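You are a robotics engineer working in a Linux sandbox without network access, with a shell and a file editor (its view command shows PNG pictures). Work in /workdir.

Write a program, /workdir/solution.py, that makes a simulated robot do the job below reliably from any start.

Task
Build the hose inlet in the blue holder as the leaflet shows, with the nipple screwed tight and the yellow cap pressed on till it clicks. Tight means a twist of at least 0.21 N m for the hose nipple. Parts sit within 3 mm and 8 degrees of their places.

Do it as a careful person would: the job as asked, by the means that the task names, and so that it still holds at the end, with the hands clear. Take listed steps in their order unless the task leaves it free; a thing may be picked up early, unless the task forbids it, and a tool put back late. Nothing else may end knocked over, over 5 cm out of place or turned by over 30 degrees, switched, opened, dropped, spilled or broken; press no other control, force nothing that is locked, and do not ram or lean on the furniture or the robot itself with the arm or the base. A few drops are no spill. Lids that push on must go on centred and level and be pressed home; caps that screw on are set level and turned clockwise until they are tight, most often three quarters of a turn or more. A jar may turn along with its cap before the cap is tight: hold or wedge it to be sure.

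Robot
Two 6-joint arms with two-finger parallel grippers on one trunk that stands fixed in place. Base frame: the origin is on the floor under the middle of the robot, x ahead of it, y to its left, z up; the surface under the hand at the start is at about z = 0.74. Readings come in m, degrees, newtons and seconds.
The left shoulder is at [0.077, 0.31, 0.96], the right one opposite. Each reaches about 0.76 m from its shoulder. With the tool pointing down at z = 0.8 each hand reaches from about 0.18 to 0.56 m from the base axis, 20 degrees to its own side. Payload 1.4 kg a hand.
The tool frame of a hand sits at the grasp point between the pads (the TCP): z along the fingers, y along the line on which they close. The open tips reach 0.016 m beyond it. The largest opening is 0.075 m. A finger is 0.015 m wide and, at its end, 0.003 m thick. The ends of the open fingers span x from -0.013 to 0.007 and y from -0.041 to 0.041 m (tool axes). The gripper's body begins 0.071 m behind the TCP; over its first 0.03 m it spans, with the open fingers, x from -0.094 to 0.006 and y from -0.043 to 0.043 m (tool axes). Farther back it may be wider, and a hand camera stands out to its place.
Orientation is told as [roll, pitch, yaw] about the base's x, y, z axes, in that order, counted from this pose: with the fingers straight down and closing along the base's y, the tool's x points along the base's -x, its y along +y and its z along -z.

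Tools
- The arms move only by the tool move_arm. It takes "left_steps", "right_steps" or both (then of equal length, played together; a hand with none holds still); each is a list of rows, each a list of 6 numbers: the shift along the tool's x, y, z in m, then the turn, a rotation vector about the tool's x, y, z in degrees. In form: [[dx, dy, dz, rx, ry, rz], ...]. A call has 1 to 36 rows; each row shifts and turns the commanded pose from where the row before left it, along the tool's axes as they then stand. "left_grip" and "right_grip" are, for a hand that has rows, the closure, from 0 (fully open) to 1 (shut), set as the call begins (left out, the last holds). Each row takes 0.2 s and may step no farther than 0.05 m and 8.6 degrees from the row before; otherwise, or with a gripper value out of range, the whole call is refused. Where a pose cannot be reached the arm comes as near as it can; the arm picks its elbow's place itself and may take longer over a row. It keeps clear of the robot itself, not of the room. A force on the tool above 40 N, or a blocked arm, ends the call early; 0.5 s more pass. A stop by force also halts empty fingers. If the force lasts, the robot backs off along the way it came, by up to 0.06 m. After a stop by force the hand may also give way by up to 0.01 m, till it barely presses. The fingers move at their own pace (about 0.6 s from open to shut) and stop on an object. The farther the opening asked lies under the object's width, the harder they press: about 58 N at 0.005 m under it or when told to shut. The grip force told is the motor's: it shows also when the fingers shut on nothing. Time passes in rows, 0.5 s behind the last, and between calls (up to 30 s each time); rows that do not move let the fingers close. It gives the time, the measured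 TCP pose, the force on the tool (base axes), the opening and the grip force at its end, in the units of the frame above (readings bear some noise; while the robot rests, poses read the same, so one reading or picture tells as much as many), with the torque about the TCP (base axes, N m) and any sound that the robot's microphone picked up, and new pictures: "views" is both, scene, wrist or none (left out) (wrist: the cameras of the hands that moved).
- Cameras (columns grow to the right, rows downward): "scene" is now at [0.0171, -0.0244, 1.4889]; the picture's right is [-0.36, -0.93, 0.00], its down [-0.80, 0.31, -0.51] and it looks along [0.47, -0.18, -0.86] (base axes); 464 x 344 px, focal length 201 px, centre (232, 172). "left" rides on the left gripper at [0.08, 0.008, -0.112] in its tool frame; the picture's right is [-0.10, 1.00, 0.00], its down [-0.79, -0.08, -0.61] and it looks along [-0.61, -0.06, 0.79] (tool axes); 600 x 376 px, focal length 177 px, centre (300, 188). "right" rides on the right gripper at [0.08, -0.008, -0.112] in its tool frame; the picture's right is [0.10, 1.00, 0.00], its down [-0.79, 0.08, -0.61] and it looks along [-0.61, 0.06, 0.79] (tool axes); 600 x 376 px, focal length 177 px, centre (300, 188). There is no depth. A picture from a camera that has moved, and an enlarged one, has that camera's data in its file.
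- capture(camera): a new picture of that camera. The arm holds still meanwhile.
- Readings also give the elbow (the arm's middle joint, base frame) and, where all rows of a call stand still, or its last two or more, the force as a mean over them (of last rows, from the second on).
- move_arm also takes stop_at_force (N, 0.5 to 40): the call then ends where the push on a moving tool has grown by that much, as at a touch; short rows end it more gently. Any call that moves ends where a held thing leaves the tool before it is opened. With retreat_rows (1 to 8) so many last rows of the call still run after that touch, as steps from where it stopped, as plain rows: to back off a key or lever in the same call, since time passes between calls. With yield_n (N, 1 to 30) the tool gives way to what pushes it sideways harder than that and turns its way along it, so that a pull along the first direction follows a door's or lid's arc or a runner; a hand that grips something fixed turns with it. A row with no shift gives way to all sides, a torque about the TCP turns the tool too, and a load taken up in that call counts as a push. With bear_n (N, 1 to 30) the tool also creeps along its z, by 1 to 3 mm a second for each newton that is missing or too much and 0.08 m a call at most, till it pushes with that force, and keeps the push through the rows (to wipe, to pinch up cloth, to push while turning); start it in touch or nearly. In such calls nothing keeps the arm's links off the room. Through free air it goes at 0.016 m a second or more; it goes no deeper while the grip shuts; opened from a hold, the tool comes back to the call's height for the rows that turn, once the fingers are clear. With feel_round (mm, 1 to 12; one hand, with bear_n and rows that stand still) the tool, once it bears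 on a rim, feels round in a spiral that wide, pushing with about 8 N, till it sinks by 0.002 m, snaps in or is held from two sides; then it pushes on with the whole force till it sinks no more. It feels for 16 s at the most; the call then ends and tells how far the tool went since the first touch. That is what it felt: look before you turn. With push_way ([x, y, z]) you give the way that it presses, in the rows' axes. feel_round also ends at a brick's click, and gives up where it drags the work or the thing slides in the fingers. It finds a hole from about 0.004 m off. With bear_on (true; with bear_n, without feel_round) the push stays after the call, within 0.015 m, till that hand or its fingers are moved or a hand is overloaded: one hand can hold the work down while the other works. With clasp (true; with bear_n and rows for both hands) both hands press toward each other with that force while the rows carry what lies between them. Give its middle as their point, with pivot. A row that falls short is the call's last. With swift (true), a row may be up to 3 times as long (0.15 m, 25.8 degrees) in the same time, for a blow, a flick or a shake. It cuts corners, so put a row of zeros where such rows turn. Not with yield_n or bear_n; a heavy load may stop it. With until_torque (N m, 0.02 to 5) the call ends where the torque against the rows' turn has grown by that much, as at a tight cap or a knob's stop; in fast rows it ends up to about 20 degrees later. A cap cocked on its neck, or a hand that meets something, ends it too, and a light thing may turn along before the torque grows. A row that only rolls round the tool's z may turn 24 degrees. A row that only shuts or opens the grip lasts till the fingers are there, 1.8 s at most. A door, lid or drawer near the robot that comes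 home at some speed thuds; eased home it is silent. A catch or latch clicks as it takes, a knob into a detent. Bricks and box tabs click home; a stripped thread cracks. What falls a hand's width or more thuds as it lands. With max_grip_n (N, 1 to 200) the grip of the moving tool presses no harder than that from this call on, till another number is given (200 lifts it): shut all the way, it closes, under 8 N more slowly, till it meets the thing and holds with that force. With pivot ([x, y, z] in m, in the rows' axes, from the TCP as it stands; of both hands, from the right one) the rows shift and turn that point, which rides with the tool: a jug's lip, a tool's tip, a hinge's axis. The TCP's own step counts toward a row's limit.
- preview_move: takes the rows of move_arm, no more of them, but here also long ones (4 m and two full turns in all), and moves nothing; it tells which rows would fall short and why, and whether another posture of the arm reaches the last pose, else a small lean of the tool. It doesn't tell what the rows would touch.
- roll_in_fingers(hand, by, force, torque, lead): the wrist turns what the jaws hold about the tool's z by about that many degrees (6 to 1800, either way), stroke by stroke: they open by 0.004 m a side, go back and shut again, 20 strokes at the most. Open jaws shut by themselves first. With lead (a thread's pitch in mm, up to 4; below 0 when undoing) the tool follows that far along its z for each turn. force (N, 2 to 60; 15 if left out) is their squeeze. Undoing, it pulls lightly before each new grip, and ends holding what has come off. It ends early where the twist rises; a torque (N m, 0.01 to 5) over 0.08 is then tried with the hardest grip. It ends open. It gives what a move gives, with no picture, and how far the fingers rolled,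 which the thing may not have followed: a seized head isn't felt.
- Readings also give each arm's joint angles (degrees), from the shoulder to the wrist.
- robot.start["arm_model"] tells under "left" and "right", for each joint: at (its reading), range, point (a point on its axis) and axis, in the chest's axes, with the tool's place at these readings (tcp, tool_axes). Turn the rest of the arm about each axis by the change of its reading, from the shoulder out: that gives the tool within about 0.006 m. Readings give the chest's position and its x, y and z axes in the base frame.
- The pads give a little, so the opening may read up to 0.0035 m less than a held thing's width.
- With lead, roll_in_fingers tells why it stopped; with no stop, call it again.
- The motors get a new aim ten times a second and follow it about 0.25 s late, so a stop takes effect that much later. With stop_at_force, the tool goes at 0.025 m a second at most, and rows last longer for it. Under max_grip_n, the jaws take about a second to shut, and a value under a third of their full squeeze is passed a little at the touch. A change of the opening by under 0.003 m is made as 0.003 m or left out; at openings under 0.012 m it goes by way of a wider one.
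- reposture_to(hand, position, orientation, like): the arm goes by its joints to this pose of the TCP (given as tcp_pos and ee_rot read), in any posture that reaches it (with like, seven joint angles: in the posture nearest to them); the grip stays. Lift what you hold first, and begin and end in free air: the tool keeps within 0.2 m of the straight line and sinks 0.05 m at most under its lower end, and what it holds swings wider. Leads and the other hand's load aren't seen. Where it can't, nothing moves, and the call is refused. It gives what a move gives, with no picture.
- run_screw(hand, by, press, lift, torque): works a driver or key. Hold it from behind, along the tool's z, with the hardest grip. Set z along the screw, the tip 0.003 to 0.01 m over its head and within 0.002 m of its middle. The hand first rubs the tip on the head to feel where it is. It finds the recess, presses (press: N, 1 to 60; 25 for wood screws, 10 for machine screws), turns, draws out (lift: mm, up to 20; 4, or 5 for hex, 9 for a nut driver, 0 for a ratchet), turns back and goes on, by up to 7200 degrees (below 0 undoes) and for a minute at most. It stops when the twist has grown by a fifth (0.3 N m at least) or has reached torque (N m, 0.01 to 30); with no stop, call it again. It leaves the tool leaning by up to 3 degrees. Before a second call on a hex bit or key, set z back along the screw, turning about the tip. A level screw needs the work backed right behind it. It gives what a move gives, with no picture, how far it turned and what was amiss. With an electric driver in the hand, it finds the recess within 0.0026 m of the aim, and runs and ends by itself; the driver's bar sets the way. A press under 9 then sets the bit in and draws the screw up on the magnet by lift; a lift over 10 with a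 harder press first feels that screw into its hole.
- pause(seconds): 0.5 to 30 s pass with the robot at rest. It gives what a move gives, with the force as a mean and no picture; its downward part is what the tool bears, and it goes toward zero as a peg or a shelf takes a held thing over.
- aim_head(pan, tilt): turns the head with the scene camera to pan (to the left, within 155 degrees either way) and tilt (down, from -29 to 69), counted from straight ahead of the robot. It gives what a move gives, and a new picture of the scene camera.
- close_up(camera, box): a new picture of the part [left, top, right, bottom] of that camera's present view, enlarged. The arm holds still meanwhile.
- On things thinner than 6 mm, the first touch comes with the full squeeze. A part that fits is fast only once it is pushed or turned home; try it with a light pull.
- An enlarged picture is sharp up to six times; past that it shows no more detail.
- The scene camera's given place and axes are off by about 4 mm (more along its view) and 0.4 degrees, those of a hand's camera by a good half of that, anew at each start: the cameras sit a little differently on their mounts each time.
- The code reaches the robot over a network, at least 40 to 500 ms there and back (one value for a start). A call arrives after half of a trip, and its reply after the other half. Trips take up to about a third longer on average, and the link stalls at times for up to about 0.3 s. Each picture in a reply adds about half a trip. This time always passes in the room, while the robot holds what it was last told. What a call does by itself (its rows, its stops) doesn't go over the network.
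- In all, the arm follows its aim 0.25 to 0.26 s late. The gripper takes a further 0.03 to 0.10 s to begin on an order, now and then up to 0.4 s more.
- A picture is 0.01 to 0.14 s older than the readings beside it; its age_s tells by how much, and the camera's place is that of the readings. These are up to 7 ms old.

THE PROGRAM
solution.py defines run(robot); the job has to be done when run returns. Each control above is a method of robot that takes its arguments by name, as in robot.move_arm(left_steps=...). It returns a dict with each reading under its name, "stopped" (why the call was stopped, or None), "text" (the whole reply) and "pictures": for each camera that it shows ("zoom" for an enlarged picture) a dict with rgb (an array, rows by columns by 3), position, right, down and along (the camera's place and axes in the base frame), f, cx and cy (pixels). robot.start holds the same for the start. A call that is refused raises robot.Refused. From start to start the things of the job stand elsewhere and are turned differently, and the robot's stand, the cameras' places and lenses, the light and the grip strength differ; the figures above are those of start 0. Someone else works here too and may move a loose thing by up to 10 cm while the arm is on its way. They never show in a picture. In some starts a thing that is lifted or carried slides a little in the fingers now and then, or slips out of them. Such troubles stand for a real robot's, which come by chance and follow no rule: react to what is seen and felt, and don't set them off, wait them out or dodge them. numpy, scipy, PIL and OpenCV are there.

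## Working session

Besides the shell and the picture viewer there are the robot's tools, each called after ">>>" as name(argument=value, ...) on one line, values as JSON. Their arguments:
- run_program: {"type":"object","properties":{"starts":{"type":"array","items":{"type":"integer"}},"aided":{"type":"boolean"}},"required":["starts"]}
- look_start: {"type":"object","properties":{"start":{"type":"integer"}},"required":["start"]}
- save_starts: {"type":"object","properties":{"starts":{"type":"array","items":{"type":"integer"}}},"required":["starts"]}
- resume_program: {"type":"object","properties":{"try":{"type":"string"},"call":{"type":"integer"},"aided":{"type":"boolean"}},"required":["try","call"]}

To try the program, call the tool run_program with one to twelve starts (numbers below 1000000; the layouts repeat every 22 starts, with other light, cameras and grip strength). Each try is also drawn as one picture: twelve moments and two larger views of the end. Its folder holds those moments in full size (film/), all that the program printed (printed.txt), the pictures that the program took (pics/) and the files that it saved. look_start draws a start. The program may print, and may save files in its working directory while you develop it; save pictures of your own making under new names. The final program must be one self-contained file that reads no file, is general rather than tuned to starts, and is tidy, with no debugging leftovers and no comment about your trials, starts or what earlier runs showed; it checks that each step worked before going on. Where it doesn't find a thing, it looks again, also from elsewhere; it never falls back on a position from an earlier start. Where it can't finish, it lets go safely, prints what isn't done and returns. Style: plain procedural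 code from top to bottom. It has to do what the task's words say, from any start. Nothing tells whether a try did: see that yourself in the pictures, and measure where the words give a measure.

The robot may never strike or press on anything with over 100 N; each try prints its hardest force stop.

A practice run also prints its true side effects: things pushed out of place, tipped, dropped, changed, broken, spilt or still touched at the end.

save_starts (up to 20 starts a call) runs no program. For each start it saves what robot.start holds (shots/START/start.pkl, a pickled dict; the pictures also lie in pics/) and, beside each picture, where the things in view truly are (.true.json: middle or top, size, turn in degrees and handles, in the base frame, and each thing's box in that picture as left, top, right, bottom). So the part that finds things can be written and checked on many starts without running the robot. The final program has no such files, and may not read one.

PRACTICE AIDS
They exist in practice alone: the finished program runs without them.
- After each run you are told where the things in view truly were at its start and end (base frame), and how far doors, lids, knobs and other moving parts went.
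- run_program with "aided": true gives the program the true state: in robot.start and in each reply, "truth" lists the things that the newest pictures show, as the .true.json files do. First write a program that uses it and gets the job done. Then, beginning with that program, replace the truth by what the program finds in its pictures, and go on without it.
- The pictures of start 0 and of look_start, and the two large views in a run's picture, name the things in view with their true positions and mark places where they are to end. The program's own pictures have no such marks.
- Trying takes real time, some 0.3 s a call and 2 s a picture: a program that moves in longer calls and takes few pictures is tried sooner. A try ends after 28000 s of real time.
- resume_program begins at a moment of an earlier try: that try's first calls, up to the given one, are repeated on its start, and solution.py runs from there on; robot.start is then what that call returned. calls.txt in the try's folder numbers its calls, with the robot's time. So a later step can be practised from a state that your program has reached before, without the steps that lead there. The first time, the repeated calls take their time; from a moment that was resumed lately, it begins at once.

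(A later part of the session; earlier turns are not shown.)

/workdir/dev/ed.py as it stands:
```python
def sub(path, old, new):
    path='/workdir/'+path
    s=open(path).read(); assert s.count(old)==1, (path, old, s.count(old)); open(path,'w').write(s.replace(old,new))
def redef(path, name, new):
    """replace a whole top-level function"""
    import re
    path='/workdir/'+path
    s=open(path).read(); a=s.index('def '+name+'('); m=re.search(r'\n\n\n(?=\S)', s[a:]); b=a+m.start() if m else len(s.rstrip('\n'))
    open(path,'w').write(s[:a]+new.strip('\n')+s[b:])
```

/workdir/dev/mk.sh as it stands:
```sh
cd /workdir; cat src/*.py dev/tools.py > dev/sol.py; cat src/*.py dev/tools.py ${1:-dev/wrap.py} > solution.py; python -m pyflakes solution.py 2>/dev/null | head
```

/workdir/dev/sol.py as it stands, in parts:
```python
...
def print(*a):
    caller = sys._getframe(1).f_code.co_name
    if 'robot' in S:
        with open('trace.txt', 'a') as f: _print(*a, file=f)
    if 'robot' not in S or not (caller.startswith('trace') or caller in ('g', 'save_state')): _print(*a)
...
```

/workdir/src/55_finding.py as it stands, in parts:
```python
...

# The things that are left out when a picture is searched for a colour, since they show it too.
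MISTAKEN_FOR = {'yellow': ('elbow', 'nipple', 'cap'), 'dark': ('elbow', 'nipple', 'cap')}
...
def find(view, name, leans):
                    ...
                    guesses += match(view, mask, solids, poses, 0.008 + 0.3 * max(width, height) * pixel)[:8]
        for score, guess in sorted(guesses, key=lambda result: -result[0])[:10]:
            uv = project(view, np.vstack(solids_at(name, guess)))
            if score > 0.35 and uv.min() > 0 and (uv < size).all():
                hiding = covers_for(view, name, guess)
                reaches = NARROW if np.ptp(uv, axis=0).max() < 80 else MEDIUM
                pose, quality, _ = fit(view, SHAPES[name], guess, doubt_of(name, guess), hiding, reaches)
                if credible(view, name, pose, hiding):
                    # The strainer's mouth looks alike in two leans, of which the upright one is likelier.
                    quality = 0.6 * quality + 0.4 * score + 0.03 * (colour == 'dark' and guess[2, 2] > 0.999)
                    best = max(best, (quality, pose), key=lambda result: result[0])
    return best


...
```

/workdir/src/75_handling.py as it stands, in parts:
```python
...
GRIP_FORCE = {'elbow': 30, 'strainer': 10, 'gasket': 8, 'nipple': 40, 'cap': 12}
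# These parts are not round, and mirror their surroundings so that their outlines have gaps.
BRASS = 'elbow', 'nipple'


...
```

View /tmp/m.png

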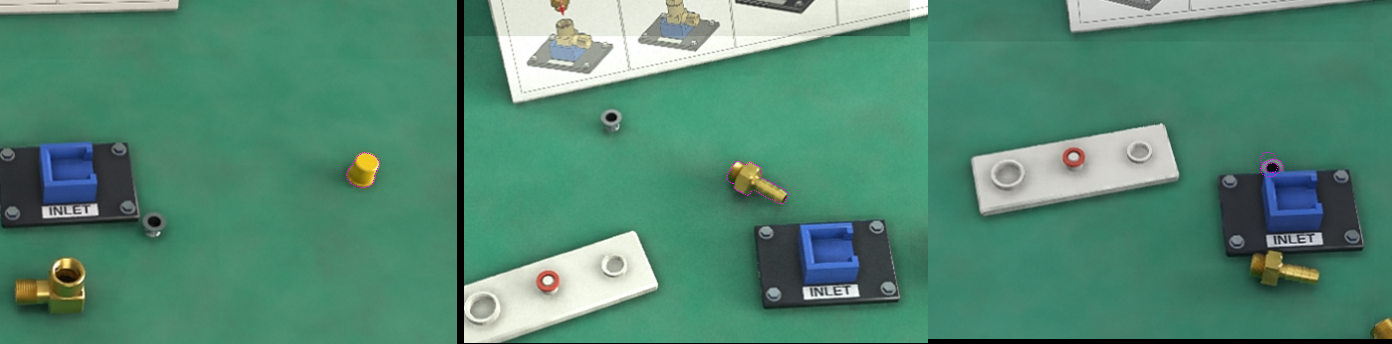

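```bash
cd /workdir && python - <<'E'
import sys; sys.path.insert(0,'dev')
from ed import *
sub('src/55_finding.py', """                    # The strainer's mouth looks alike in two leans, of which the upright one is likelier.
                    quality = 0.6 * quality + 0.4 * score + 0.03 * (colour == 'dark' and guess[2, 2] > 0.999)
""", """                    # A round part looks alike in two leans, of which the upright one is likelier.
                    quality = 0.6 * quality + 0.4 * score + 0.03 * (name not in BRASS and guess[2, 2] > 0.999)
""")
sub('src/75_handling.py', """# These parts are not round, and mirror their surroundings so that their outlines have gaps.
BRASS = 'elbow', 'nipple'
""", "")
sub('src/55_finding.py', """# The things that are left out when""", """# These parts are not round, and mirror their surroundings so that their outlines have gaps.
BRASS = 'elbow', 'nipple'
# The things that are left out when""")
E
sh dev/mk.sh && python dev/fake.py 17 18 19 2>&1 | cut -c1-12,58-220; sed -n 1,30p src/10_geometry.py; cat src/30_shapes.py | sed -n 60,109p
```

```text
17 pics 8 cp85] | boa 0.91 3mm 0 | elb 0.89 2mm 0 | nip 0.82 2mm 91 | cap 1.02 3mm 0 | gas 0.88 1mm 0 | str 0.73 18mm 75
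18 pics 8 cp5 ] | boa 0.93 10mm 0 | elb 0.89 9mm 0 | nip 0.88 10mm 88 | cap 1.01 7mm 0 | gas 0.88 11mm 0 | str 0.95 8mm 0
19 pics 13 c727] | boa 0.91 -1mm 0 | elb 0.91 16mm 0 | nip 0.87 11mm 90 | cap 1.02 13mm 0 | gas 0.88 11mm 0 | str 0.99 11mm 0
"""Builds the hose inlet: elbow, strainer, gasket, nipple and cap, in the leaflet's order.

The bolted-down holder serves as a calibration target for both arms and all cameras. Parts are
located by fitting their outlines to enlarged pictures. Poses are 4 x 4 matrices in metres;
angles are in degrees, and the dimensions of the parts in millimetres.
"""
import cv2
import numpy as np
from numpy.linalg import inv, norm
from scipy.spatial import ConvexHull
from scipy.spatial.transform import Rotation

TABLE = 0.74
X, Y, Z = np.eye(3)
S = {}


class Trouble(Exception):
    """A step did not work."""


class Slip(Trouble):
    """A part has left the fingers."""


class Impasse(Exception):
    """Trying again would not help."""


# ---------------------------------------------------------------- poses
               ('light', [block((-22.15, 22.15), (-34.63, -23.37), (8.35, 8.36))], [NEST])]
    + [('light', [turned((6.02, 8.89), sides=24) + place], [NEST, bolt]) for place, bolt in zip(BOLT_PLACES, BOLTS)],
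    'leaflet': [('white', [SOLIDS['leaflet'][0][[0, 1, 3, 4]]], [])],
    'board': [('white', SOLIDS['board'][:1], [])],
    'elbow': [('yellow', SOLIDS['elbow'], [])],
    'strainer': [('grey', SOLIDS['strainer'], []), ('dark', [turned((5.27, 13.7))], []),
                 ('any', [turned((9, 13.7))], [])],
    'gasket': [('red', SOLIDS['gasket'], [])],
    'nipple': [('yellow', SOLIDS['nipple'], [])],
    'cap': [('yellow', SOLIDS['cap'], [])]}

# The ways in which a thing can rest on a level surface; the first is upright.
LEANS = {'board': [np.eye(4)],
         'elbow': [np.eye(4), turn(X, 90), turn(X, -90), turn(Y, -90), turn(Y, 180)],
         'strainer': [np.eye(4), turn(Y, 180), turn(Y, 76.5)],
         'gasket': [np.eye(4)],
         'nipple': [np.eye(4), turn(Y, 90), turn(Y, 104)],
         'cap': [np.eye(4), turn(Y, 180), turn(Y, 94.5)]}


def tumbled(name):
    """The leans of a part that has come to rest against something."""
    if name == 'elbow':
        return [turn(Y, tilt) @ turn(Z, roll) for tilt in range(18, 180, 18)
                for roll in np.linspace(0, 360, int(18 * np.sin(np.radians(tilt))) + 1, endpoint=False)]
    return [turn(Y, tilt) for tilt in range(15, 91 if name == 'gasket' else 180, 15)]


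def middle(name):
    corners = np.vstack(SOLIDS[name])
    return (corners.min(0) + corners.max(0)) / 2


def solids_at(name, pose):
    return [carry(pose, solid) for solid in SOLIDS[name]]


def resting(name, lean, place, yaws):
    """Poses of a thing that rests in that way with its middle above the place."""
    x, y, _ = carry(lean, middle(name))
    return shift(*place) @ turn(Z, yaws) @ shift(-x, -y, -np.vstack(solids_at(name, lean))[:, 2].min()) @ lean


def yaws_of(name, lean, step=15):
    """The turns about the vertical that can be told apart."""
    if name in ('elbow', 'board') or abs(lean[2, 2]) < 0.999:
        return np.arange(0, 180 if name == 'board' else 360, step)
    return np.arange(0, 60 if name == 'nipple' else 1, step)
```

>>> run_program(starts=[51,52,53,54,55,56,57,58,59,60,63,66])

```text
start 51: the program ran to its end; ended at 669 s after 498 calls; force stops 0; side effects: none; picture: runs/046_start51/film.png
truly, at the start (base frame, m): inlet elbow middle [0.418, -0.337, 0.761], turned -27.0 degrees; mesh strainer middle [0.334, 0.023, 0.747], turned -176.0 degrees; hose nipple middle [0.613, 0.143, 0.753], turned -175.0 degrees; dust cap middle [0.497, -0.269, 0.75], turned 65.0 degrees; leaflet middle [0.695, -0.147, 0.873], turned -94.0 degrees; inlet parts board middle [0.527, 0.132, 0.751], turned -88.0 degrees
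truly, at the end (base frame, m): inlet elbow middle [0.5, -0.063, 0.781], turned -92.0 degrees; mesh strainer middle [0.501, -0.05, 0.783], turned 166.0 degrees; hose nipple middle [0.5, -0.05, 0.819], turned 117.0 degrees; dust cap middle [0.5, -0.051, 0.838], turned 81.0 degrees
Done: elbow into the holder
Done: strainer into the elbow
Done: gasket onto the strainer
The nipple is tightened to about 0.39 N m.
Done: nipple screwed tight
Done: cap pressed on
cpu 60.7

start 52: the program ran to its end; ended at 685 s after 523 calls; force stops 0; side effects: none; picture: runs/046_start52/film.png
truly, at the start (base frame, m): inlet elbow middle [0.594, -0.101, 0.761], turned -180.0 degrees; mesh strainer middle [0.394, -0.131, 0.747], turned 85.0 degrees; fibre gasket middle [0.488, 0.128, 0.761], turned -122.0 degrees; hose nipple middle [0.64, -0.013, 0.753], turned -121.0 degrees; dust cap middle [0.529, -0.203, 0.75], turned 31.0 degrees; inlet parts board middle [0.488, 0.128, 0.751], turned -122.0 degrees
truly, at the end (base frame, m): inlet elbow middle [0.5, -0.063, 0.781], turned -92.0 degrees; mesh strainer middle [0.5, -0.05, 0.783], turned 24.0 degrees; fibre gasket middle [0.501, -0.05, 0.792], turned -143.0 degrees; hose nipple middle [0.5, -0.05, 0.819], turned 129.0 degrees; dust cap middle [0.5, -0.05, 0.838], turned 48.0 degrees
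Done: elbow into the holder
Done: strainer into the elbow
Done: gasket onto the strainer
The nipple is tightened to about 0.47 N m.
Done: nipple screwed tight
Done: cap pressed on
cpu 52.2

start 53: the program ran to its end; ended at 842 s after 587 calls; force stops 0; side effects: none; picture: runs/046_start53/film.png
truly, at the start (base frame, m): inlet elbow middle [0.552, -0.409, 0.761], turned 50.0 degrees; mesh strainer middle [0.538, 0.152, 0.747], turned -3.0 degrees; fibre gasket middle [0.389, 0.064, 0.761], turned -91.0 degrees; hose nipple middle [0.442, 0.108, 0.753], turned -128.0 degrees; dust cap middle [0.481, -0.151, 0.75], turned 121.0 degrees; inlet parts board middle [0.389, 0.064, 0.751], turned -91.0 degrees
truly, at the end (base frame, m): inlet elbow middle [0.499, -0.063, 0.781], turned -92.0 degrees; fibre gasket middle [0.501, -0.05, 0.792], turned -68.0 degrees; hose nipple middle [0.5, -0.05, 0.819], turned -95.0 degrees; dust cap middle [0.5, -0.05, 0.838], turned 137.0 degrees
Done: elbow into the holder
Done: strainer into the elbow
Done: gasket onto the strainer
Trying again: the nipple slipped from the fingers
The nipple is tightened to about 0.42 N m.
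Done: nipple screwed tight
Done: cap pressed on
cpu 81.4

start 54: the program ran to its end; ended at 698 s after 529 calls; force stops 0; side effects: none; picture: runs/046_start54/film.png
truly, at the start (base frame, m): inlet elbow middle [0.514, -0.085, 0.761], turned -87.0 degrees; mesh strainer middle [0.328, 0.061, 0.747], turned -40.0 degrees; fibre gasket middle [0.375, -0.057, 0.761], turned -117.0 degrees; hose nipple middle [0.582, -0.024, 0.753], turned -10.0 degrees; dust cap middle [0.492, -0.385, 0.75], turned -72.0 degrees; inlet parts board middle [0.375, -0.057, 0.751], turned -117.0 degrees
truly, at the end (base frame, m): inlet elbow middle [0.449, -0.163, 0.781], turned -92.0 degrees; mesh strainer middle [0.45, -0.15, 0.783], turned 82.0 degrees; hose nipple middle [0.45, -0.15, 0.819], turned 40.0 degrees; dust cap middle [0.45, -0.15, 0.838], turned -39.0 degrees
Done: elbow into the holder
Done: strainer into the elbow
Done: gasket onto the strainer
The nipple is tightened to about 0.40 N m.
Done: nipple screwed tight
Done: cap pressed on
cpu 57.4

start 55: the program ran to its end; ended at 761 s after 524 calls; force stops 0; side effects: none; picture: runs/046_start55/film.png
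truly, at the start (base frame, m): inlet elbow middle [0.655, -0.065, 0.761], turned 28.0 degrees; mesh strainer middle [0.396, -0.119, 0.747], turned -55.0 degrees; fibre gasket middle [0.397, 0.0, 0.761], turned -122.0 degrees; hose nipple middle [0.451, 0.184, 0.753], turned -21.0 degrees; dust cap middle [0.444, -0.211, 0.75], turned -29.0 degrees; inlet parts board middle [0.397, 0.0, 0.751], turned -122.0 degrees
truly, at the end (base frame, m): inlet elbow middle [0.5, -0.113, 0.781], turned -92.0 degrees; mesh strainer middle [0.5, -0.101, 0.783], turned 0.0 degrees; fibre gasket middle [0.501, -0.1, 0.792], turned -84.0 degrees; hose nipple middle [0.5, -0.1, 0.819], turned 99.0 degrees; dust cap middle [0.5, -0.1, 0.838], turned 11.0 degrees
Done: elbow into the holder
Done: strainer into the elbow
Done: gasket onto the strainer
The nipple is tightened to about 0.44 N m.
Done: nipple screwed tight
Done: cap pressed on
cpu 66.5

start 56: the program ran to its end; ended at 742 s after 506 calls; force stops 0; side effects: none; picture: runs/046_start56/film.png
truly, at the start (base frame, m): inlet elbow middle [0.312, -0.205, 0.761], turned -32.0 degrees; mesh strainer middle [0.563, -0.055, 0.747], turned 0.0 degrees; fibre gasket middle [0.348, 0.035, 0.761], turned -68.0 degrees; hose nipple middle [0.38, -0.161, 0.753], turned 14.0 degrees; dust cap middle [0.392, -0.391, 0.75], turned -19.0 degrees; inlet parts board middle [0.348, 0.035, 0.751], turned -68.0 degrees
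truly, at the end (base frame, m): inlet elbow middle [0.449, -0.163, 0.781], turned -92.0 degrees; mesh strainer middle [0.45, -0.15, 0.783], turned 54.0 degrees; fibre gasket middle [0.45, -0.15, 0.792], turned 0.0 degrees; hose nipple middle [0.45, -0.15, 0.819], turned -81.0 degrees; dust cap middle [0.45, -0.15, 0.838], turned 58.0 degrees
Done: elbow into the holder
Done: strainer into the elbow
Done: gasket onto the strainer
The nipple is tightened to about 0.42 N m.
Done: nipple screwed tight
Done: cap pressed on
cpu 73.6

start 57: the program ran to its end; ended at 1049 s after 739 calls; force stops 0; side effects: none; picture: runs/046_start57/film.png
truly, at the start (base frame, m): inlet elbow middle [0.368, -0.126, 0.761], turned -156.0 degrees; mesh strainer middle [0.362, -0.068, 0.747], turned -89.0 degrees; fibre gasket middle [0.494, 0.149, 0.761], turned -58.0 degrees; hose nipple middle [0.379, 0.046, 0.753], turned -153.0 degrees; dust cap middle [0.395, -0.212, 0.75], turned 171.0 degrees; inlet parts board middle [0.494, 0.149, 0.751], turned -58.0 degrees; leaflet middle [0.71, -0.134, 0.873], turned -100.0 degrees
truly, at the end (base frame, m): inlet elbow middle [0.449, -0.063, 0.781], turned -92.0 degrees; mesh strainer middle [0.45, -0.05, 0.783], turned 91.0 degrees; fibre gasket middle [0.45, -0.049, 0.792], turned -134.0 degrees; hose nipple middle [0.45, -0.05, 0.819], turned 38.0 degrees; dust cap middle [0.45, -0.05, 0.838], turned -98.0 degrees
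Done: elbow into the holder
Trying again: the strainer slipped from the fingers
Done: strainer into the elbow
Done: gasket onto the strainer
Trying again: the nipple slipped from the fingers
The nipple is tightened to about 0.42 N m.
Done: nipple screwed tight
Done: cap pressed on
cpu 173.0

start 58: the program ran to its end; ended at 769 s after 485 calls; force stops 0; side effects: none; picture: runs/046_start58/film.png
truly, at the start (base frame, m): inlet elbow middle [0.47, -0.274, 0.761], turned -81.0 degrees; mesh strainer middle [0.302, 0.078, 0.747], turned 68.0 degrees; fibre gasket middle [0.37, 0.231, 0.761], turned -102.0 degrees; hose nipple middle [0.34, 0.329, 0.752], turned -130.0 degrees; dust cap middle [0.334, -0.088, 0.75], turned 31.0 degrees; inlet parts board middle [0.37, 0.231, 0.751], turned -102.0 degrees; leaflet middle [0.763, 0.143, 0.873], turned -105.0 degrees
truly, at the end (base frame, m): inlet elbow middle [0.45, 0.037, 0.781], turned -92.0 degrees; mesh strainer middle [0.45, 0.051, 0.783], turned -76.0 degrees; fibre gasket middle [0.45, 0.05, 0.792], turned 100.0 degrees; hose nipple middle [0.45, 0.05, 0.819], turned 176.0 degrees; dust cap middle [0.45, 0.05, 0.838], turned 62.0 degrees; inlet parts board middle [0.37, 0.231, 0.751], turned -103.0 degrees
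Done: elbow into the holder
Trying again: the strainer slipped from the fingers
Done: strainer into the elbow
Done: gasket onto the strainer
The nipple is tightened to about 0.41 N m.
Done: nipple screwed tight
Done: cap pressed on
cpu 85.0

start 59: the program ran to its end; ended at 1274 s after 642 calls; force stops 0; side effects: none; picture: runs/046_start59/film.png
truly, at the start (base frame, m): inlet elbow middle [0.4, -0.145, 0.761], turned -104.0 degrees; mesh strainer middle [0.55, -0.045, 0.747], turned -58.0 degrees; fibre gasket middle [0.337, 0.251, 0.761], turned -106.0 degrees; hose nipple middle [0.501, 0.036, 0.754], turned -94.0 degrees; dust cap middle [0.458, -0.214, 0.75], turned -129.0 degrees; inlet parts board middle [0.337, 0.251, 0.751], turned -106.0 degrees; leaflet middle [0.725, 0.011, 0.873], turned -78.0 degrees
truly, at the end (base frame, m): inlet elbow middle [0.45, 0.037, 0.781], turned -92.0 degrees; fibre gasket middle [0.45, 0.05, 0.792], turned -53.0 degrees; hose nipple middle [0.45, 0.05, 0.819], turned 144.0 degrees; dust cap middle [0.45, 0.05, 0.839], turned -156.0 degrees; inlet parts board middle [0.337, 0.251, 0.751], turned -106.0 degrees
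Done: elbow into the holder
Done: strainer into the elbow
Done: gasket onto the strainer
The nipple is tightened to about 0.43 N m.
Done: nipple screwed tight
Trying again: the cap has not clicked
Trying again: the left hand does not get where it should
Trying again: the left hand does not get where it should
Trying again: the left hand does not get where it should
Trying again: the left hand does not get where it should
Trying again: the left hand does not get where it should
Trying again: the left hand does not get where it should
Trying again: the left hand does not get where it should
Trying again: the left hand does not get where it should
Trying again: the left hand does not get where it should
Trying again: the left hand does not get where it should
Trying again: the left hand does not get where it should
Trying again: the left hand does not get where it should
Trying again: the left hand does not get where it should
Trying again: the left hand does not get where it should
Trying again: the left hand does not get where it should
Trying again: the left hand does not get where it should
Given up: the cap could not be put in
Not done: cap pressed on
The hands are not parked: the left hand does not get where it should
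cpu 82.1

start 60: the program ran to its end; ended at 710 s after 550 calls; force stops 0; side effects: none; picture: runs/046_start60/film.png
truly, at the start (base frame, m): inlet elbow middle [0.443, -0.268, 0.761], turned -36.0 degrees; mesh strainer middle [0.603, 0.02, 0.747], turned -67.0 degrees; fibre gasket middle [0.437, 0.074, 0.761], turned -72.0 degrees; hose nipple middle [0.525, -0.102, 0.753], turned -39.0 degrees; dust cap middle [0.415, -0.375, 0.75], turned -7.0 degrees; inlet parts board middle [0.437, 0.074, 0.751], turned -72.0 degrees
truly, at the end (base frame, m): inlet elbow middle [0.45, -0.163, 0.781], turned -92.0 degrees; mesh strainer middle [0.451, -0.151, 0.783], turned -84.0 degrees; fibre gasket middle [0.45, -0.15, 0.792], turned -100.0 degrees; hose nipple middle [0.45, -0.15, 0.819], turned 69.0 degrees; dust cap middle [0.45, -0.15, 0.838], turned -79.0 degrees
Done: elbow into the holder
Done: strainer into the elbow
Done: gasket onto the strainer
The nipple is tightened to about 0.39 N m.
Done: nipple screwed tight
Done: cap pressed on
cpu 71.2

start 63: the program ran to its end; ended at 721 s after 568 calls; force stops 0; side effects: none; picture: runs/046_start63/film.png
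truly, at the start (base frame, m): inlet elbow middle [0.545, -0.437, 0.761], turned 146.0 degrees; mesh strainer middle [0.402, 0.012, 0.747], turned 90.0 degrees; hose nipple middle [0.386, 0.109, 0.753], turned -106.0 degrees; dust cap middle [0.545, -0.134, 0.75], turned -175.0 degrees; inlet parts board middle [0.54, 0.113, 0.751], turned -101.0 degrees
truly, at the end (base frame, m): inlet elbow middle [0.449, -0.113, 0.781], turned -92.0 degrees; mesh strainer middle [0.45, -0.1, 0.783], turned 73.0 degrees; hose nipple middle [0.45, -0.1, 0.819], turned 69.0 degrees; dust cap middle [0.45, -0.1, 0.838], turned -157.0 degrees
Done: elbow into the holder
Done: strainer into the elbow
Done: gasket onto the strainer
The nipple is tightened to about 0.39 N m.
Done: nipple screwed tight
Done: cap pressed on
cpu 76.7

start 66: the program ran to its end; ended at 861 s after 586 calls; force stops 0; side effects: none; picture: runs/046_start66/film.png
truly, at the start (base frame, m): inlet elbow middle [0.29, -0.135, 0.761], turned 155.0 degrees; mesh strainer middle [0.514, -0.152, 0.747], turned 26.0 degrees; fibre gasket middle [0.456, 0.179, 0.761], turned -129.0 degrees; hose nipple middle [0.426, -0.035, 0.753], turned 34.0 degrees; dust cap middle [0.523, 0.05, 0.75], turned -175.0 degrees; inlet parts board middle [0.456, 0.179, 0.751], turned -129.0 degrees
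truly, at the end (base frame, m): inlet elbow middle [0.5, -0.063, 0.781], turned -92.0 degrees; mesh strainer middle [0.5, -0.05, 0.783], turned 35.0 degrees; fibre gasket middle [0.5, -0.05, 0.792], turned 179.0 degrees; hose nipple middle [0.5, -0.05, 0.819], turned -81.0 degrees; dust cap middle [0.5, -0.05, 0.838], turned 79.0 degrees
Done: elbow into the holder
Done: strainer into the elbow
Done: gasket onto the strainer
The nipple is tightened to about 0.43 N m.
Done: nipple screwed tight
Done: cap pressed on
cpu 61.0
```

```bash
cd /workdir && awk '/STATE 1 call/{f=1} f' runs/046_start59/trace.txt | cut -c1-230 | head -90
```

```text
STATE 1 call 486
  plan cap cost 1.3 st 1/2 rank 0 slant 20 from [ 0.457 -0.218  0.762] tilt 20 to [0.448 0.047 0.853] tilt 20
  [148] c490 cap right q=1.00 [-1.4 -1.7 -1.1  0.1  0.1  0.2]
  [149] c494 cap right q=1.00 [-0.1 -0.7 -0.4  0.1  0.1 -0.3]
  c498 at grip: off [-0.5 -0.4 -1.  -0.1  0.1  0. ] lead [ 0.3 -0.  -1.1 -0.1 -0.1  0.2] F [0.1, 0.3, -0.5] M [0.06, -0.01, -0.01] gap 0.0312 grip 0.1
  c499 gripped: off [ 0.6  0.5 -1.  -0.1 -0.2  0.2] lead [-0.8 -0.9 -1.1 -0.1  0.2  0. ] F [-0.4, -0.4, 1.0] M [-0.02, 0.0, 0.01] gap 0.0188 grip 11.2
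  [150] c503 held cap right q=1.00 [-0.1  0.   0.2 -0.1  0.3 -0.4]
  [151] c505 held cap right q=1.00 [-0.4 -0.2  0.  -0.1  0.2 -0.6]
  [152] c506 holder right q=0.97 [ 1.1 -0.2 -0.  -0.1 -0.1 -0. ]
  [153] c507 held cap right q=1.00 [ 0.2  0.1  0.1 -0.2  0.1 -0.6]
  [154] c508 inlet right q=0.95 [ 0.3 -0.3 -0.  -0.   0.  -2.2]
  [155] c511 holder right q=0.96 [-0.7  0.6  0.   0.   0.   0.1]
  [156] c512 held cap right q=1.00 [-0.   0.   0.  -0.2 -0.  -0.5]
  [157] c513 inlet right q=0.96 [-0.  -0.5 -0.   0.   0.  -2.2]
  c513 line_up 0.0090: off [-0.5 -0.7 -2.7 -0.1  0.2 -0. ] lead [ 0.4  0.9 -1.  -0.2 -0.2  0.1] F [1.8, 1.8, 0.9] M [-0.03, 0.01, 0.06] gap 0.0188 grip 11.6
  [158] c517 holder right q=0.97 [-0.2  0.2  0.2  0.1  0.1  0.1]
  [159] c518 held cap right q=1.00 [-0.  -0.  -0.   0.  -0.1 -0. ]
  [160] c519 inlet right q=0.96 [ 0.2 -0.3 -0.   0.   0.  -2.2]
  c519 line_up 0.0030: off [-0.2  0.1 -0.1  0.1 -0.2 -0.1] lead [ 0.7  1.2  0.1 -0.2 -0.1  0.1] F [-0.9, 0.1, -0.5] M [0.02, 0.01, 0.02] gap 0.0188 grip 11.9
  c521 depth 0.001: off [ 0.7  0.3 -0.4 -0.1  0.1 -0. ] lead [-0.3  0.7 -1.3 -0.1 -0.1  0.2] F [1.9, 2.2, 0.1] M [-0.01, 0.02, 0.02] gap 0.0188 grip 11.7
  c522 depth 0.005: off [-0.5 -0.4 -5.  -0.2  0.1  0.3] lead [ 0.4  1.2  0.2  0.  -0.1 -0.1] F [3.6, 3.8, -0.1] M [-0.03, 0.03, -0.03] gap 0.0188 grip 11.5
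  c525 depth 0.009: off [ 0.1  0.2 -6.9 -0.1 -0.  -0.1] lead [-0.   1.  -2.8  0.1 -0.1  0.1] F [-1.5, -0.9, 0.1] M [0.04, 0.02, -0.02] gap 0.0188 grip 11.4
  c527 depth 0.013: off [ -0.1   0.4 -12.5  -0.   -0.1   0. ] lead [ 0.5  0.6 -2.5  0.1 -0.1  0. ] F [-0.4, -0.5, -0.3] M [0.02, 0.02, 0.0] gap 0.0188 grip 10.9
  c530 depth 0.017: off [ -0.2   0.4 -16.5  -0.   -0.1   0. ] lead [ 0.8  0.1 -3.6  0.  -0.1  0. ] F [1.0, -0.3, 2.4] M [0.0, -0.01, -0.01] gap 0.0188 grip 11.8
  c531 move_arm !!  ['heard: snap']
  [161] c537 holder right q=0.92 [ 0.3  0.5  0.8  0.1 -0.1  0.1]
  [162] c538 inlet right q=0.97 [ 0.3 -0.3 -0.   0.1  0.1 -1.8]
  [163] c539 fitted cap right q=1.00 [ 0.1 -0.1 69.5  0.3  0.2  0.4]
c539 NOTE cap seated leans False
c539 NOTE inlet_grip left tilt 10.0 sweep 0
  [164] c544 holder left q=0.97 [ 0.4  0.1  0.5 -0.1 -0.1 -0.1]
  [165] c545 inlet left q=0.92 [ 0.4 -0.3 -0.   0.   0.1 -1.8]
  [166] c548 holder left q=0.97 [-0.7 -0.9 -0.1 -0.1  0.  -0.1]
    pr 0 F [-1.1, -0.2, 0.5] astray [ 1.4  0.5  1.2 -0.1 -0.   0.3]
    pr 3 F [0.3, 0.6, 2.2] astray [ 0.3 -1.2 -0.6  0.1 -0.   0.1]
    pr 6 F [-0.9, 0.2, 5.4] astray [ 0.4 -1.1  0.2  0.1 -0.1  0.2]
    pr 10 F [2.9, -1.1, 9.3] astray [ 1.3 -0.4  1.4 -0.2 -0.5  0.3]
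    pr 14 F [1.2, -0.9, 13.9] astray [ 1.3 -1.3  2.  -0.  -0.8  0.2]
    pr 18 F [0.9, 0.4, 16.4] astray [ 1.6 -1.5  3.2 -0.2 -1.   0.2]
    pr 22 F [1.4, -0.6, 20.9] astray [ 2.6 -1.4  3.9 -0.3 -1.2  0.3]
    pr 25 F [0.9, -0.8, 22.9] astray [ 1.1 -1.1  3.4 -0.5 -1.4  0.3]
    pr 28 F [1.1, -0.9, 26.0] astray [ 1.5 -1.2  3.9 -0.4 -1.4  0.4]
    pr 30 F [0.6, 0.2, 28.4] astray [ 1.9 -0.7  4.  -0.5 -1.5  0.4]
    pr 32 F [-1.6, 1.6, 27.7] astray [ 0.4 -1.7  0.4 -0.3 -1.3  0.3]
    pr 33 F [0.2, 0.0, 29.1] astray [ 1.6 -0.1  0.7 -0.4 -1.5  0.6]
    pr 34 F [-0.8, 0.2, 30.3] astray [ 1.9 -0.1  0.9 -0.5 -1.6  0.6]
    pr 34 F [0.5, -1.1, 30.2] astray [ 1.7 -0.1  0.9 -0.5 -1.6  0.6]
    pr 34 F [-1.0, 1.4, 29.4] astray [ 1.5  0.4  1.1 -0.5 -1.5  0.6]
    pr 35 F [-1.3, 0.9, 30.5] astray [ 1.2 -0.2  1.4 -0.6 -1.7  0.6]
    pr 36 F [-1.8, 2.5, 31.2] astray [ 0.4 -1.7  1.1 -0.6 -2.   0.6]
    pr 38 F [4.3, -2.2, 5.4] astray [ 5.  -5.4 11.4 -2.4 -3.1  0.9]
Trying again: the cap has not clicked
Trying again: the left hand does not get where it should
Trying again: the left hand does not get where it should
Trying again: the left hand does not get where it should
Trying again: the left hand does not get where it should
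Trying again: the left hand does not get where it should
Trying again: the left hand does not get where it should
Trying again: the left hand does not get where it should
Trying again: the left hand does not get where it should
Trying again: the left hand does not get where it should
Trying again: the left hand does not get where it should
Trying again: the left hand does not get where it should
Trying again: the left hand does not get where it should
Trying again: the left hand does not get where it should
Trying again: the left hand does not get where it should
Trying again: the left hand does not get where it should
Trying again: the left hand does not get where it should
Given up: the cap could not be put in
Not done: cap pressed on
The hands are not parked: the left hand does not get where it should
cpu 82.1
```

View /workdir/runs/046_start59/film.png

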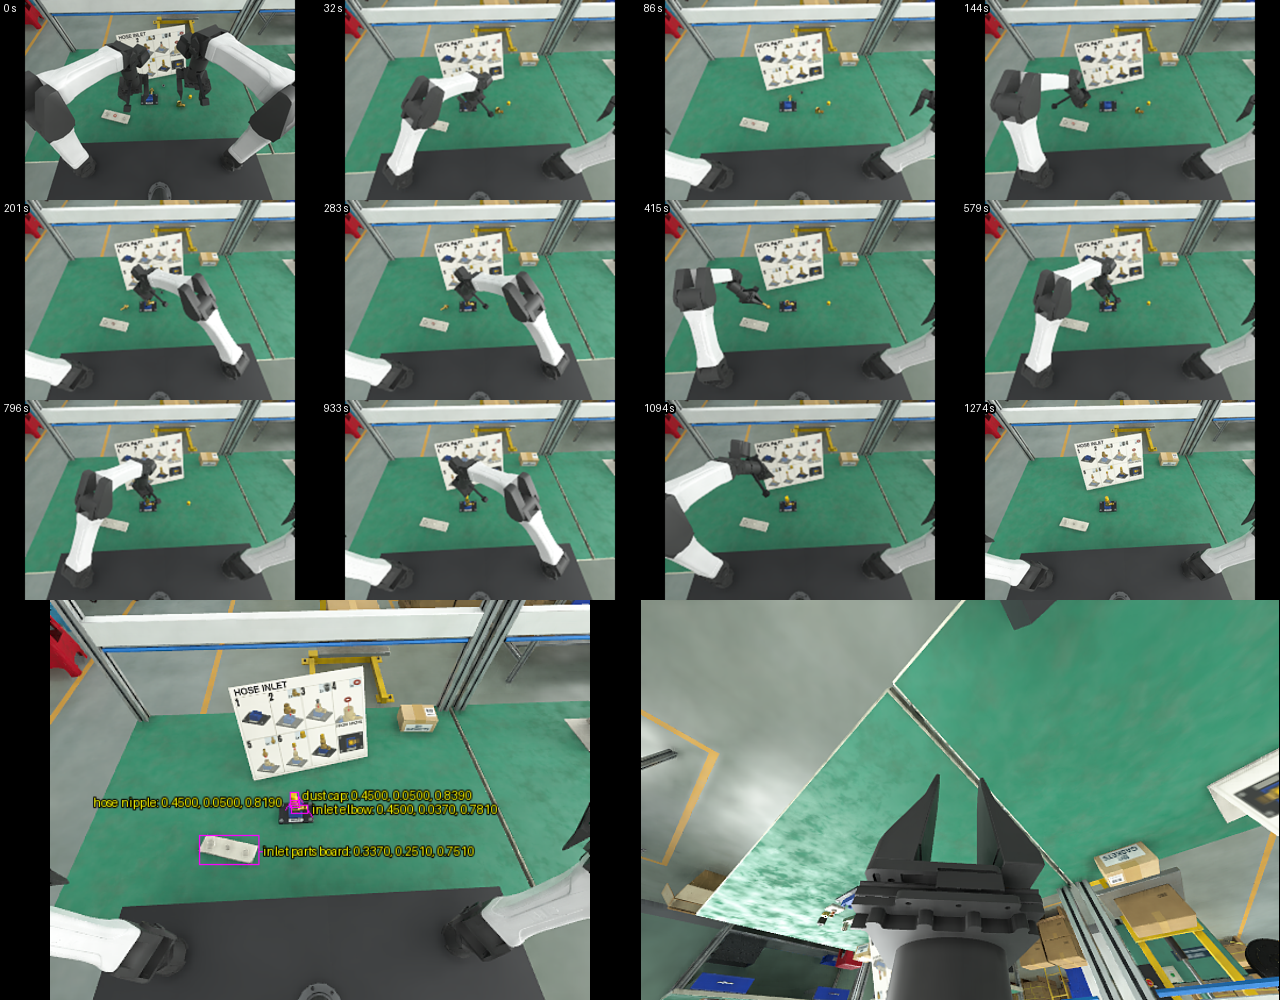

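```bash
cd /workdir && python - <<'E'
import pickle
L=pickle.load(open('runs/046_start59/log.pkl','rb'))['log']
for i in list(range(528,533))+list(range(563,578)):
    n,k,r=L[i]
    if n!='move_arm': print(i+1,n); continue
    h='left' if 'left_steps' in k else 'right'
    print(i+1,h,len(k[h+'_steps']),k[h+'_steps'][0],{a:b for a,b in k.items() if 'steps' not in a}, r['t'], r[h+'_tcp_pos'], r[h+'_joint angles'], r[h+'_wrist_force'], r['stopped'])
print(L[567][2]['text']); print(L[568][2]['text'])
E
for d in runs/046_start5[1-8] runs/046_start6*; do echo $d; awk '/STATE 1 call/{f=1} f' $d/trace.txt | grep -E "fitted cap|heard|depth 0.017" | cut -c1-110; awk '/STATE 1 call/{f=1} f' $d/trace.txt | grep -E " pr " | tail -3; done
```

```text
529 right 1 [0.0005, -0.0001, 0.001, 0.02, 0.03, -0.01] {} 944.1 [0.4488, 0.0473, 0.8549] [41.8, 52.2, 0.0, 57.4, 50.1, 88.6, -5.2] [0.2, -0.4, 1.3] None
530 right 1 [0.0003, -0.0001, 0.0009, 0.02, -0.01, -0.01] {} 945.4 [0.4487, 0.0476, 0.8536] [41.8, 52.1, 0.0, 58.0, 49.6, 88.7, -5.2] [1.0, -0.3, 2.4] None
531 right 1 [0.0, 0.0, 0.0, -0.0, -0.0, -0.0] {'right_grip': 0.5733333333333333, 'max_grip_n': 200} 946.8 [0.4499, 0.0487, 0.8531] [41.8, 52.3, 0.0, 57.9, 49.3, 88.7, -5.2] [0.6, 0.5, 0.6] None
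532 right 3 [-0.0016, -0.0, -0.0042, -0.0, -0.0, -0.0] {} 948.4 [0.4491, 0.0475, 0.8619] [41.8, 52.3, 0.0, 55.8, 51.8, 88.7, -5.2] [1.2, 1.3, -1.0] None
533 right 1 [-0.0026, 0.0001, -0.0041, -0.0, -0.3, 0.0] {} 949.5 [0.4494, 0.0484, 0.8651] [41.8, 52.0, 0.0, 55.6, 51.9, 88.7, -5.2] [-4.1, -3.4, -1.6] None
564 left 1 [-0.0001, 0.0014, 0.0034, -0.45, -0.1, 0.08] {} 1009.7 [0.4472, 0.0604, 0.8565] [29.7, 49.4, 0.0, 61.4, 72.7, 99.6, 88.7] [0.2, 0.0, 29.1] None
565 left 1 [0.0007, 0.0015, 0.0032, -0.46, -0.1, 0.08] {} 1010.9 [0.4473, 0.0605, 0.8564] [29.8, 49.4, 0.0, 61.4, 72.7, 99.6, 88.7] [-0.8, 0.2, 30.3] None
566 left 1 [0.0004, 0.0006, 0.0001, 0.0, -0.0, 0.0] {} 1012.0 [0.4471, 0.0605, 0.8564] [29.8, 49.3, 0.0, 61.5, 72.6, 99.6, 88.7] [0.5, -1.1, 30.2] None
567 left 1 [0.0003, 0.0006, 0.0002, 0.0, -0.0, 0.0] {} 1013.2 [0.4469, 0.061, 0.8566] [29.7, 49.2, 0.0, 61.7, 72.5, 99.5, 88.7] [-1.0, 1.4, 29.4] None
568 left 1 [0.0009, 0.0014, 0.0031, -0.45, -0.1, 0.09] {} 1014.4 [0.4465, 0.0606, 0.8565] [29.8, 49.0, 0.0, 62.1, 72.2, 99.6, 88.8] [-1.3, 0.9, 30.5] None
569 left 1 [0.0006, 0.0013, 0.0032, -0.45, -0.11, 0.08] {} 1015.6 [0.4455, 0.0593, 0.8558] [30.1, 48.8, 0.0, 62.5, 71.9, 99.7, 89.1] [-1.8, 2.5, 31.2] None
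570 left 2 [0.0001, 0.0012, 0.0032, -0.45, -0.1, 0.09] {} 1017.5 [0.4496, 0.0559, 0.8651] [29.8, 47.7, 0.0, 62.3, 71.3, 98.7, 89.0] [4.3, -2.2, 5.4] None
571 left 22 [-0.0008, -0.0012, -0.0057, 0.79, 0.17, -0.12] {} 1022.9 [0.4719, 0.0391, 0.9738] [29.1, 38.7, 0.0, 54.6, 73.7, 95.7, 88.2] [-4.0, 2.1, -2.4] None
572 left 2 [-0.0005, 0.0002, -0.0032, 0.0, -0.0, 0.0] {} 1024.2 [0.4719, 0.0414, 0.9786] [28.9, 38.7, 0.0, 53.5, 74.8, 95.7, 88.2] [-0.7, -0.4, -0.7] None
573 left 1 [0.0009, -0.0006, -0.0022, 0.01, -0.07, 0.12] {} 1025.4 [0.4718, 0.0406, 0.9824] [29.0, 38.8, 0.0, 52.5, 75.5, 95.7, 88.2] [-0.7, 0.5, -0.4] None
574 left 4 [-0.0005, 0.0001, -0.005, -0.04, 0.0, 0.03] {} 1027.4 [0.4672, 0.042, 1.001] [29.1, 39.0, 0.0, 47.8, 80.2, 95.7, 88.4] [-0.3, -0.3, -0.1] None
575 left 27 [-0.0006, -0.0005, -0.0039, 0.6, 0.09, -0.12] {} 1033.8 [0.4587, 0.0488, 1.1065] [27.7, 25.1, 0.0, 50.4, 75.7, 92.4, 88.7] [2.3, -0.3, 0.5] None
576 left 16 [-0.0053, -0.0024, -0.0277, 4.27, 0.67, 0.0] {} 1038.2 [0.4366, 0.1349, 0.9358] [17.4, 36.4, 0.0, 67.0, 73.8, 85.1, 43.8] [-0.1, 0.0, 0.6] None
577 left 6 [-0.0011, -0.0051, -0.0219, 3.82, -1.73, -0.03] {} 1040.4 [0.4371, 0.138, 0.9337] [16.9, 36.0, 0.0, 68.3, 72.8, 84.6, 43.3] [-3.5, 1.1, -1.6] None
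578 left 6 [-0.0014, -0.0046, -0.0213, 3.94, -1.71, -0.01] {} 1042.7 [0.4365, 0.1377, 0.9351] [17.0, 35.8, 0.0, 68.0, 73.0, 84.8, 43.4] [-3.9, 2.0, -1.8] None
t: 1014.4
left_tcp_pos: [0.4465, 0.0606, 0.8565]
left_ee_rot: [3.6, -9.5, 58.4]
left_wrist_force: [-1.3, 0.9, 30.5]
left_moment: [-0.17, -0.22, 0.08]
left_finger_gap: 0.0
left_gripper_force: 39.1
left_joint angles: [29.8, 49.0, 0.0, 62.1, 72.2, 99.6, 88.8]
left_elbow: [0.2501, 0.191, 1.1331]
right_tcp_pos: [0.1996, -0.5467, 0.9719]
right_ee_rot: [0.2, 0.1, -42.6]
right_wrist_force: [-0.5, -0.2, 0.1]
right_moment: [0.03, 0.0, 0.01]
right_finger_gap: 0.0318
right_gripper_force: 0.0
right_joint angles: [-58.2, 11.8, 0.0, 93.3, 75.0, 89.8, -15.6]
right_elbow: [0.0989, -0.3631, 1.218]
left joints allow a turn about the tool's z of: [210.0, -20.0]
chest position: [-0.0005, -0.0001, 0.9599]
chest axes: [[1.0, 0.0, 0.0005], [0.0, 1.0, 0.0], [-0.0005, 0.0, 1.0]]
head pan, tilt: [-3.0, 58.0]
t: 1015.6
left_tcp_pos: [0.4455, 0.0593, 0.8558]
left_ee_rot: [3.4, -9.6, 58.4]
left_wrist_force: [-1.8, 2.5, 31.2]
left_moment: [-0.2, -0.16, -0.04]
left_finger_gap: 0.0
left_gripper_force: 39.7
left_joint angles: [30.1, 48.8, 0.0, 62.5, 71.9, 99.7, 89.1]
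left_elbow: [0.2489, 0.1899, 1.134]
right_tcp_pos: [0.1996, -0.5467, 0.9719]
right_ee_rot: [0.2, 0.1, -42.6]
right_wrist_force: [-0.1, 0.0, 0.9]
right_moment: [0.01, -0.01, 0.0]
right_finger_gap: 0.0318
right_gripper_force: 0.1
right_joint angles: [-58.2, 11.8, 0.0, 93.3, 75.0, 89.8, -15.6]
right_elbow: [0.0989, -0.3631, 1.218]
left joints allow a turn about the tool's z of: [210.0, -20.0]
chest position: [-0.0005, -0.0001, 0.9599]
chest axes: [[1.0, 0.0, 0.0005], [0.0, 1.0, 0.0], [-0.0005, 0.0, 1.0]]
head pan, tilt: [-3.0, 58.0]
runs/046_start51
  c459 depth 0.017: off [ -0.2  -0.2 -15.9   0.1  -0.1   0.1] lead [ 0.8  1.2  0.8  0.2 -0.  -0.1] F [0.7, 0.7
  [148] c468 fitted cap right q=1.00 [ 0.  -0.  68.9  0.3  0.2 -0.3]
  c492 move_arm !!  ['heard: snap']
  [154] c496 fitted cap right q=1.00 [ 0.5 -0.5 67.9  0.8  0.5 -0.7]
    pr 32 F [-1.8, -1.1, 27.8] astray [ 1.3  1.  -4.  -0.2 -1.   0.1]
    pr 33 F [-0.1, -0.6, 29.4] astray [ 1.6  0.8 -3.9  0.1 -1.4  0.1]
    pr 34 F [-0.5, -0.3, 1.1] astray [ 7.2  4.2 11.7  1.2 -3.4  0.1]
runs/046_start52
  c489 depth 0.017: off [ -0.   -0.3 -16.6  -0.1   0.1  -0.1] lead [ 1.3  0.8 -3.1  0.3 -0.4 -0.1] F [-4.7, -2
  [147] c498 fitted cap right q=1.00 [ 0.3 -0.6 69.5  0.5  0.4 -2.3]
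  c514 move_arm !!  ['heard: snap']
  [153] c521 fitted cap right q=1.00 [-0.2  0.2 69.  -0.5 -0.1 -2. ]
    pr 3 F [0.4, 0.1, 2.6] astray [ 0.1  0.3 -0.4 -0.1 -0.1 -0.1]
    pr 6 F [0.3, -0.3, 6.3] astray [ 0.4  0.8  0.3 -0.1 -0.2  0.1]
    pr 10 F [0.4, -0.2, 11.1] astray [ 1.3  0.7 -0.4 -0.2 -0.4  0.1]
runs/046_start53
  c556 depth 0.017: off [ -0.1  -0.4 -16.5   0.1  -0.1  -0.1] lead [ 3.2 -1.5 -2.9 -0.1 -0.  -0.3] F [0.2, -0.
  [167] c566 fitted cap right q=1.00 [ 0.3 -0.3 69.6  0.6  0.3 -2.2]
  c578 move_arm !!  ['heard: snap']
  [173] c586 fitted cap right q=1.00 [ 0.3 -0.5 68.2  0.7  0.4 -2.4]
    pr 3 F [-0.8, -0.6, 2.2] astray [-0.1  0.4 -0.3  0.1  0.   0.2]
    pr 6 F [-1.1, -0.4, 5.3] astray [ 0.4 -0.2  0.5  0.1 -0.2  0.3]
    pr 10 F [2.2, 1.7, 9.6] astray [ 0.9  0.4  1.1  0.1 -0.2  0.3]
runs/046_start54
  c497 depth 0.017: off [  0.1  -0.  -14.7  -0.2   0.1  -0.1] lead [ 1.2 -0.3 -4.6  0.1 -0.5  0.2] F [0.0, 0.1
  [158] c506 fitted cap right q=0.96 [-0.  -0.1 69.2 -0.1  0.4 -1.2]
  c519 move_arm !!  ['heard: snap']
  [164] c527 fitted cap right q=1.00 [-0.2  0.4 68.5 -0.7 -0.1  1.1]
    pr 6 F [0.4, -0.2, 4.3] astray [-0.7 -0.4  0.6 -0.2  0.  -0.2]
    pr 10 F [-0.9, 0.0, 8.4] astray [-0.4  0.1  0.3  0.   0.1 -0.2]
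    pr 14 F [1.7, 0.6, 13.0] astray [ 0.2  0.6  1.  -0.1 -0.1 -0.1]
runs/046_start55
  c494 depth 0.017: off [ -0.2  -0.3 -16.4  -0.3   0.2  -0. ] lead [-0.3  0.5 -3.7 -0.2 -0.2  0.2] F [0.1, 0.1
  [150] c503 fitted cap right q=1.00 [ 0.1 -0.2 69.3  0.4  0.2  0.7]
  c516 move_arm !!  ['heard: snap']
  [156] c523 fitted cap right q=1.00 [ 0.2 -0.3 68.6  0.6  0.3  1. ]
    pr 3 F [1.3, 0.8, 3.2] astray [-0.3 -0.5 -0.3 -0.1  0.  -0. ]
    pr 6 F [-2.2, -1.8, 5.5] astray [-0.1  0.1  0.2 -0.  -0.1  0. ]
    pr 10 F [0.7, 0.5, 9.7] astray [ 0.6 -0.5  0.3  0.  -0.2 -0.2]
runs/046_start56
  c472 depth 0.017: off [ -0.    0.  -16.   -0.2   0.1   0.1] lead [ 1.   2.5 -3.3  0.7 -0.1 -0.1] F [-0.4, -1
  [159] c481 fitted cap right q=1.00 [ 0.2 -0.5 69.6  0.4  0.1  0.1]
  c496 move_arm !!  ['heard: snap']
  [165] c504 fitted cap right q=1.00 [-0.2  0.4 69.1 -0.7 -0.2  3.4]
    pr 6 F [1.4, 0.1, 6.1] astray [ 1.3  0.3 -0.7  0.   0.  -0.2]
    pr 10 F [-0.3, 0.3, 7.2] astray [ 1.3 -0.3 -1.2 -0.2 -0.1 -0.2]
    pr 14 F [-2.0, 0.2, 12.0] astray [ 1.5  0.6 -1.6 -0.2 -0.1 -0. ]
runs/046_start57
  c705 depth 0.017: off [  0.5  -0.3 -16.8   0.1   0.1  -0. ] lead [-1.1 -0.1 -2.3  0.1  0.4 -0.1] F [0.8, 0.7
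  [210] c715 fitted cap right q=1.00 [ 0.1 -0.2 69.5  0.2  0.4  0.1]
  c729 move_arm !!  ['heard: snap']
  [216] c737 fitted cap right q=1.00 [-0.4  0.6 68.6 -0.9 -0.4 -1.2]
    pr 10 F [1.8, 1.3, 10.2] astray [ 0.3 -0.9 -1.5 -0.5  0.2  0.3]
    pr 14 F [1.0, -0.3, 12.0] astray [ 0.4 -0.4 -0.7 -0.2 -0.3  0.2]
    pr 18 F [-1.1, 0.5, 14.7] astray [ 0.9 -0.2  0.1 -0.3 -0.2  0.1]
runs/046_start58
  c452 depth 0.017: off [ -0.2   0.8 -16.3  -0.    0.1   0.2] lead [ 0.2 -0.6 -3.   0.1  0.1 -0.3] F [-3.3, 2.
  [141] c462 fitted cap left q=1.00 [-0.2 -0.3 69.4  0.4 -0.3  1.1]
  c476 move_arm !!  ['heard: snap']
  [147] c483 fitted cap left q=1.00 [ 0.4  0.5 68.7 -0.7  0.2 -1.5]
    pr 3 F [-0.8, -0.1, 2.3] astray [-0.7 -0.5 -1.   0.1  0.1  0. ]
    pr 6 F [0.9, -0.3, 4.9] astray [-0.5 -0.6 -0.3 -0.  -0.1  0. ]
    pr 10 F [0.8, 0.2, 9.4] astray [-0.1 -0.1 -0.4 -0.1  0.   0.1]
runs/046_start60
  c509 depth 0.017: off [  0.4   0.1 -15.1  -0.1   0.1  -0.2] lead [ 1.2  0.1 -3.  -0.3 -0.5  0.1] F [-2.2, -0
  [156] c518 fitted cap right q=1.00 [ 0.2 -0.5 69.4  0.5  0.2 -0.9]
  c542 move_arm !!  ['heard: snap']
  [162] c549 fitted cap right q=1.00 [-0.1  0.3 68.9 -0.5 -0.2  1.1]
    pr 33 F [-0.4, 0.6, 27.4] astray [-0.6  1.  -3.6  0.6  0.9  0.2]
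    pr 34 F [-1.8, 0.7, 28.4] astray [-0.7  0.9 -3.6  0.8  0.7  0.2]
    pr 34 F [-0.9, 1.2, 29.6] astray [-0.5  1.1 -3.4  0.8  0.7  0.2]
runs/046_start63
  c535 depth 0.017: off [  0.1  -0.4 -16.    0.1   0.   -0. ] lead [-0.2  0.3 -2.8 -0.1  0.2 -0.1] F [-0.4, -0
  [161] c545 fitted cap right q=1.00 [ 0.3 -0.3 69.4  0.4  0.1 -1.5]
  c559 move_arm !!  ['heard: snap']
  [167] c566 fitted cap right q=1.00 [-0.2  0.5 68.5 -0.7 -0.3  1.9]
    pr 3 F [0.4, 0.2, 3.1] astray [-0.2  0.7 -0.9  0.1 -0.1  0.1]
    pr 6 F [2.6, 1.3, 5.2] astray [ 0.9 -0.4 -0.1  0.2 -0.3  0.1]
    pr 10 F [-0.1, 0.1, 8.0] astray [ 0.5  1.  -0.8  0.3 -0.5  0.1]
runs/046_start66
  c555 depth 0.017: off [ -0.7   0.9 -16.1  -0.1  -0.2   0.1] lead [ 1.7 -1.8 -1.8 -0.2 -0.2 -0.1] F [4.4, 2.6
  [166] c564 fitted cap right q=1.00 [ 0.2 -0.3 69.4  0.5  0.3 -0. ]
  c577 move_arm !!  ['heard: snap']
  [172] c584 fitted cap right q=1.00 [-0.3  0.5 68.6 -0.6 -0.3  2.3]
    pr 3 F [0.1, 0.9, 4.2] astray [ 0.3 -1.3 -0.3  0.   0.1  0.1]
    pr 6 F [-0.6, 0.9, 6.8] astray [ 0.4 -0.4  0.8  0.  -0.   0.1]
    pr 10 F [-0.1, 0.3, 8.7] astray [ 0.3  0.2  1.1  0.3 -0.3  0.2]
```

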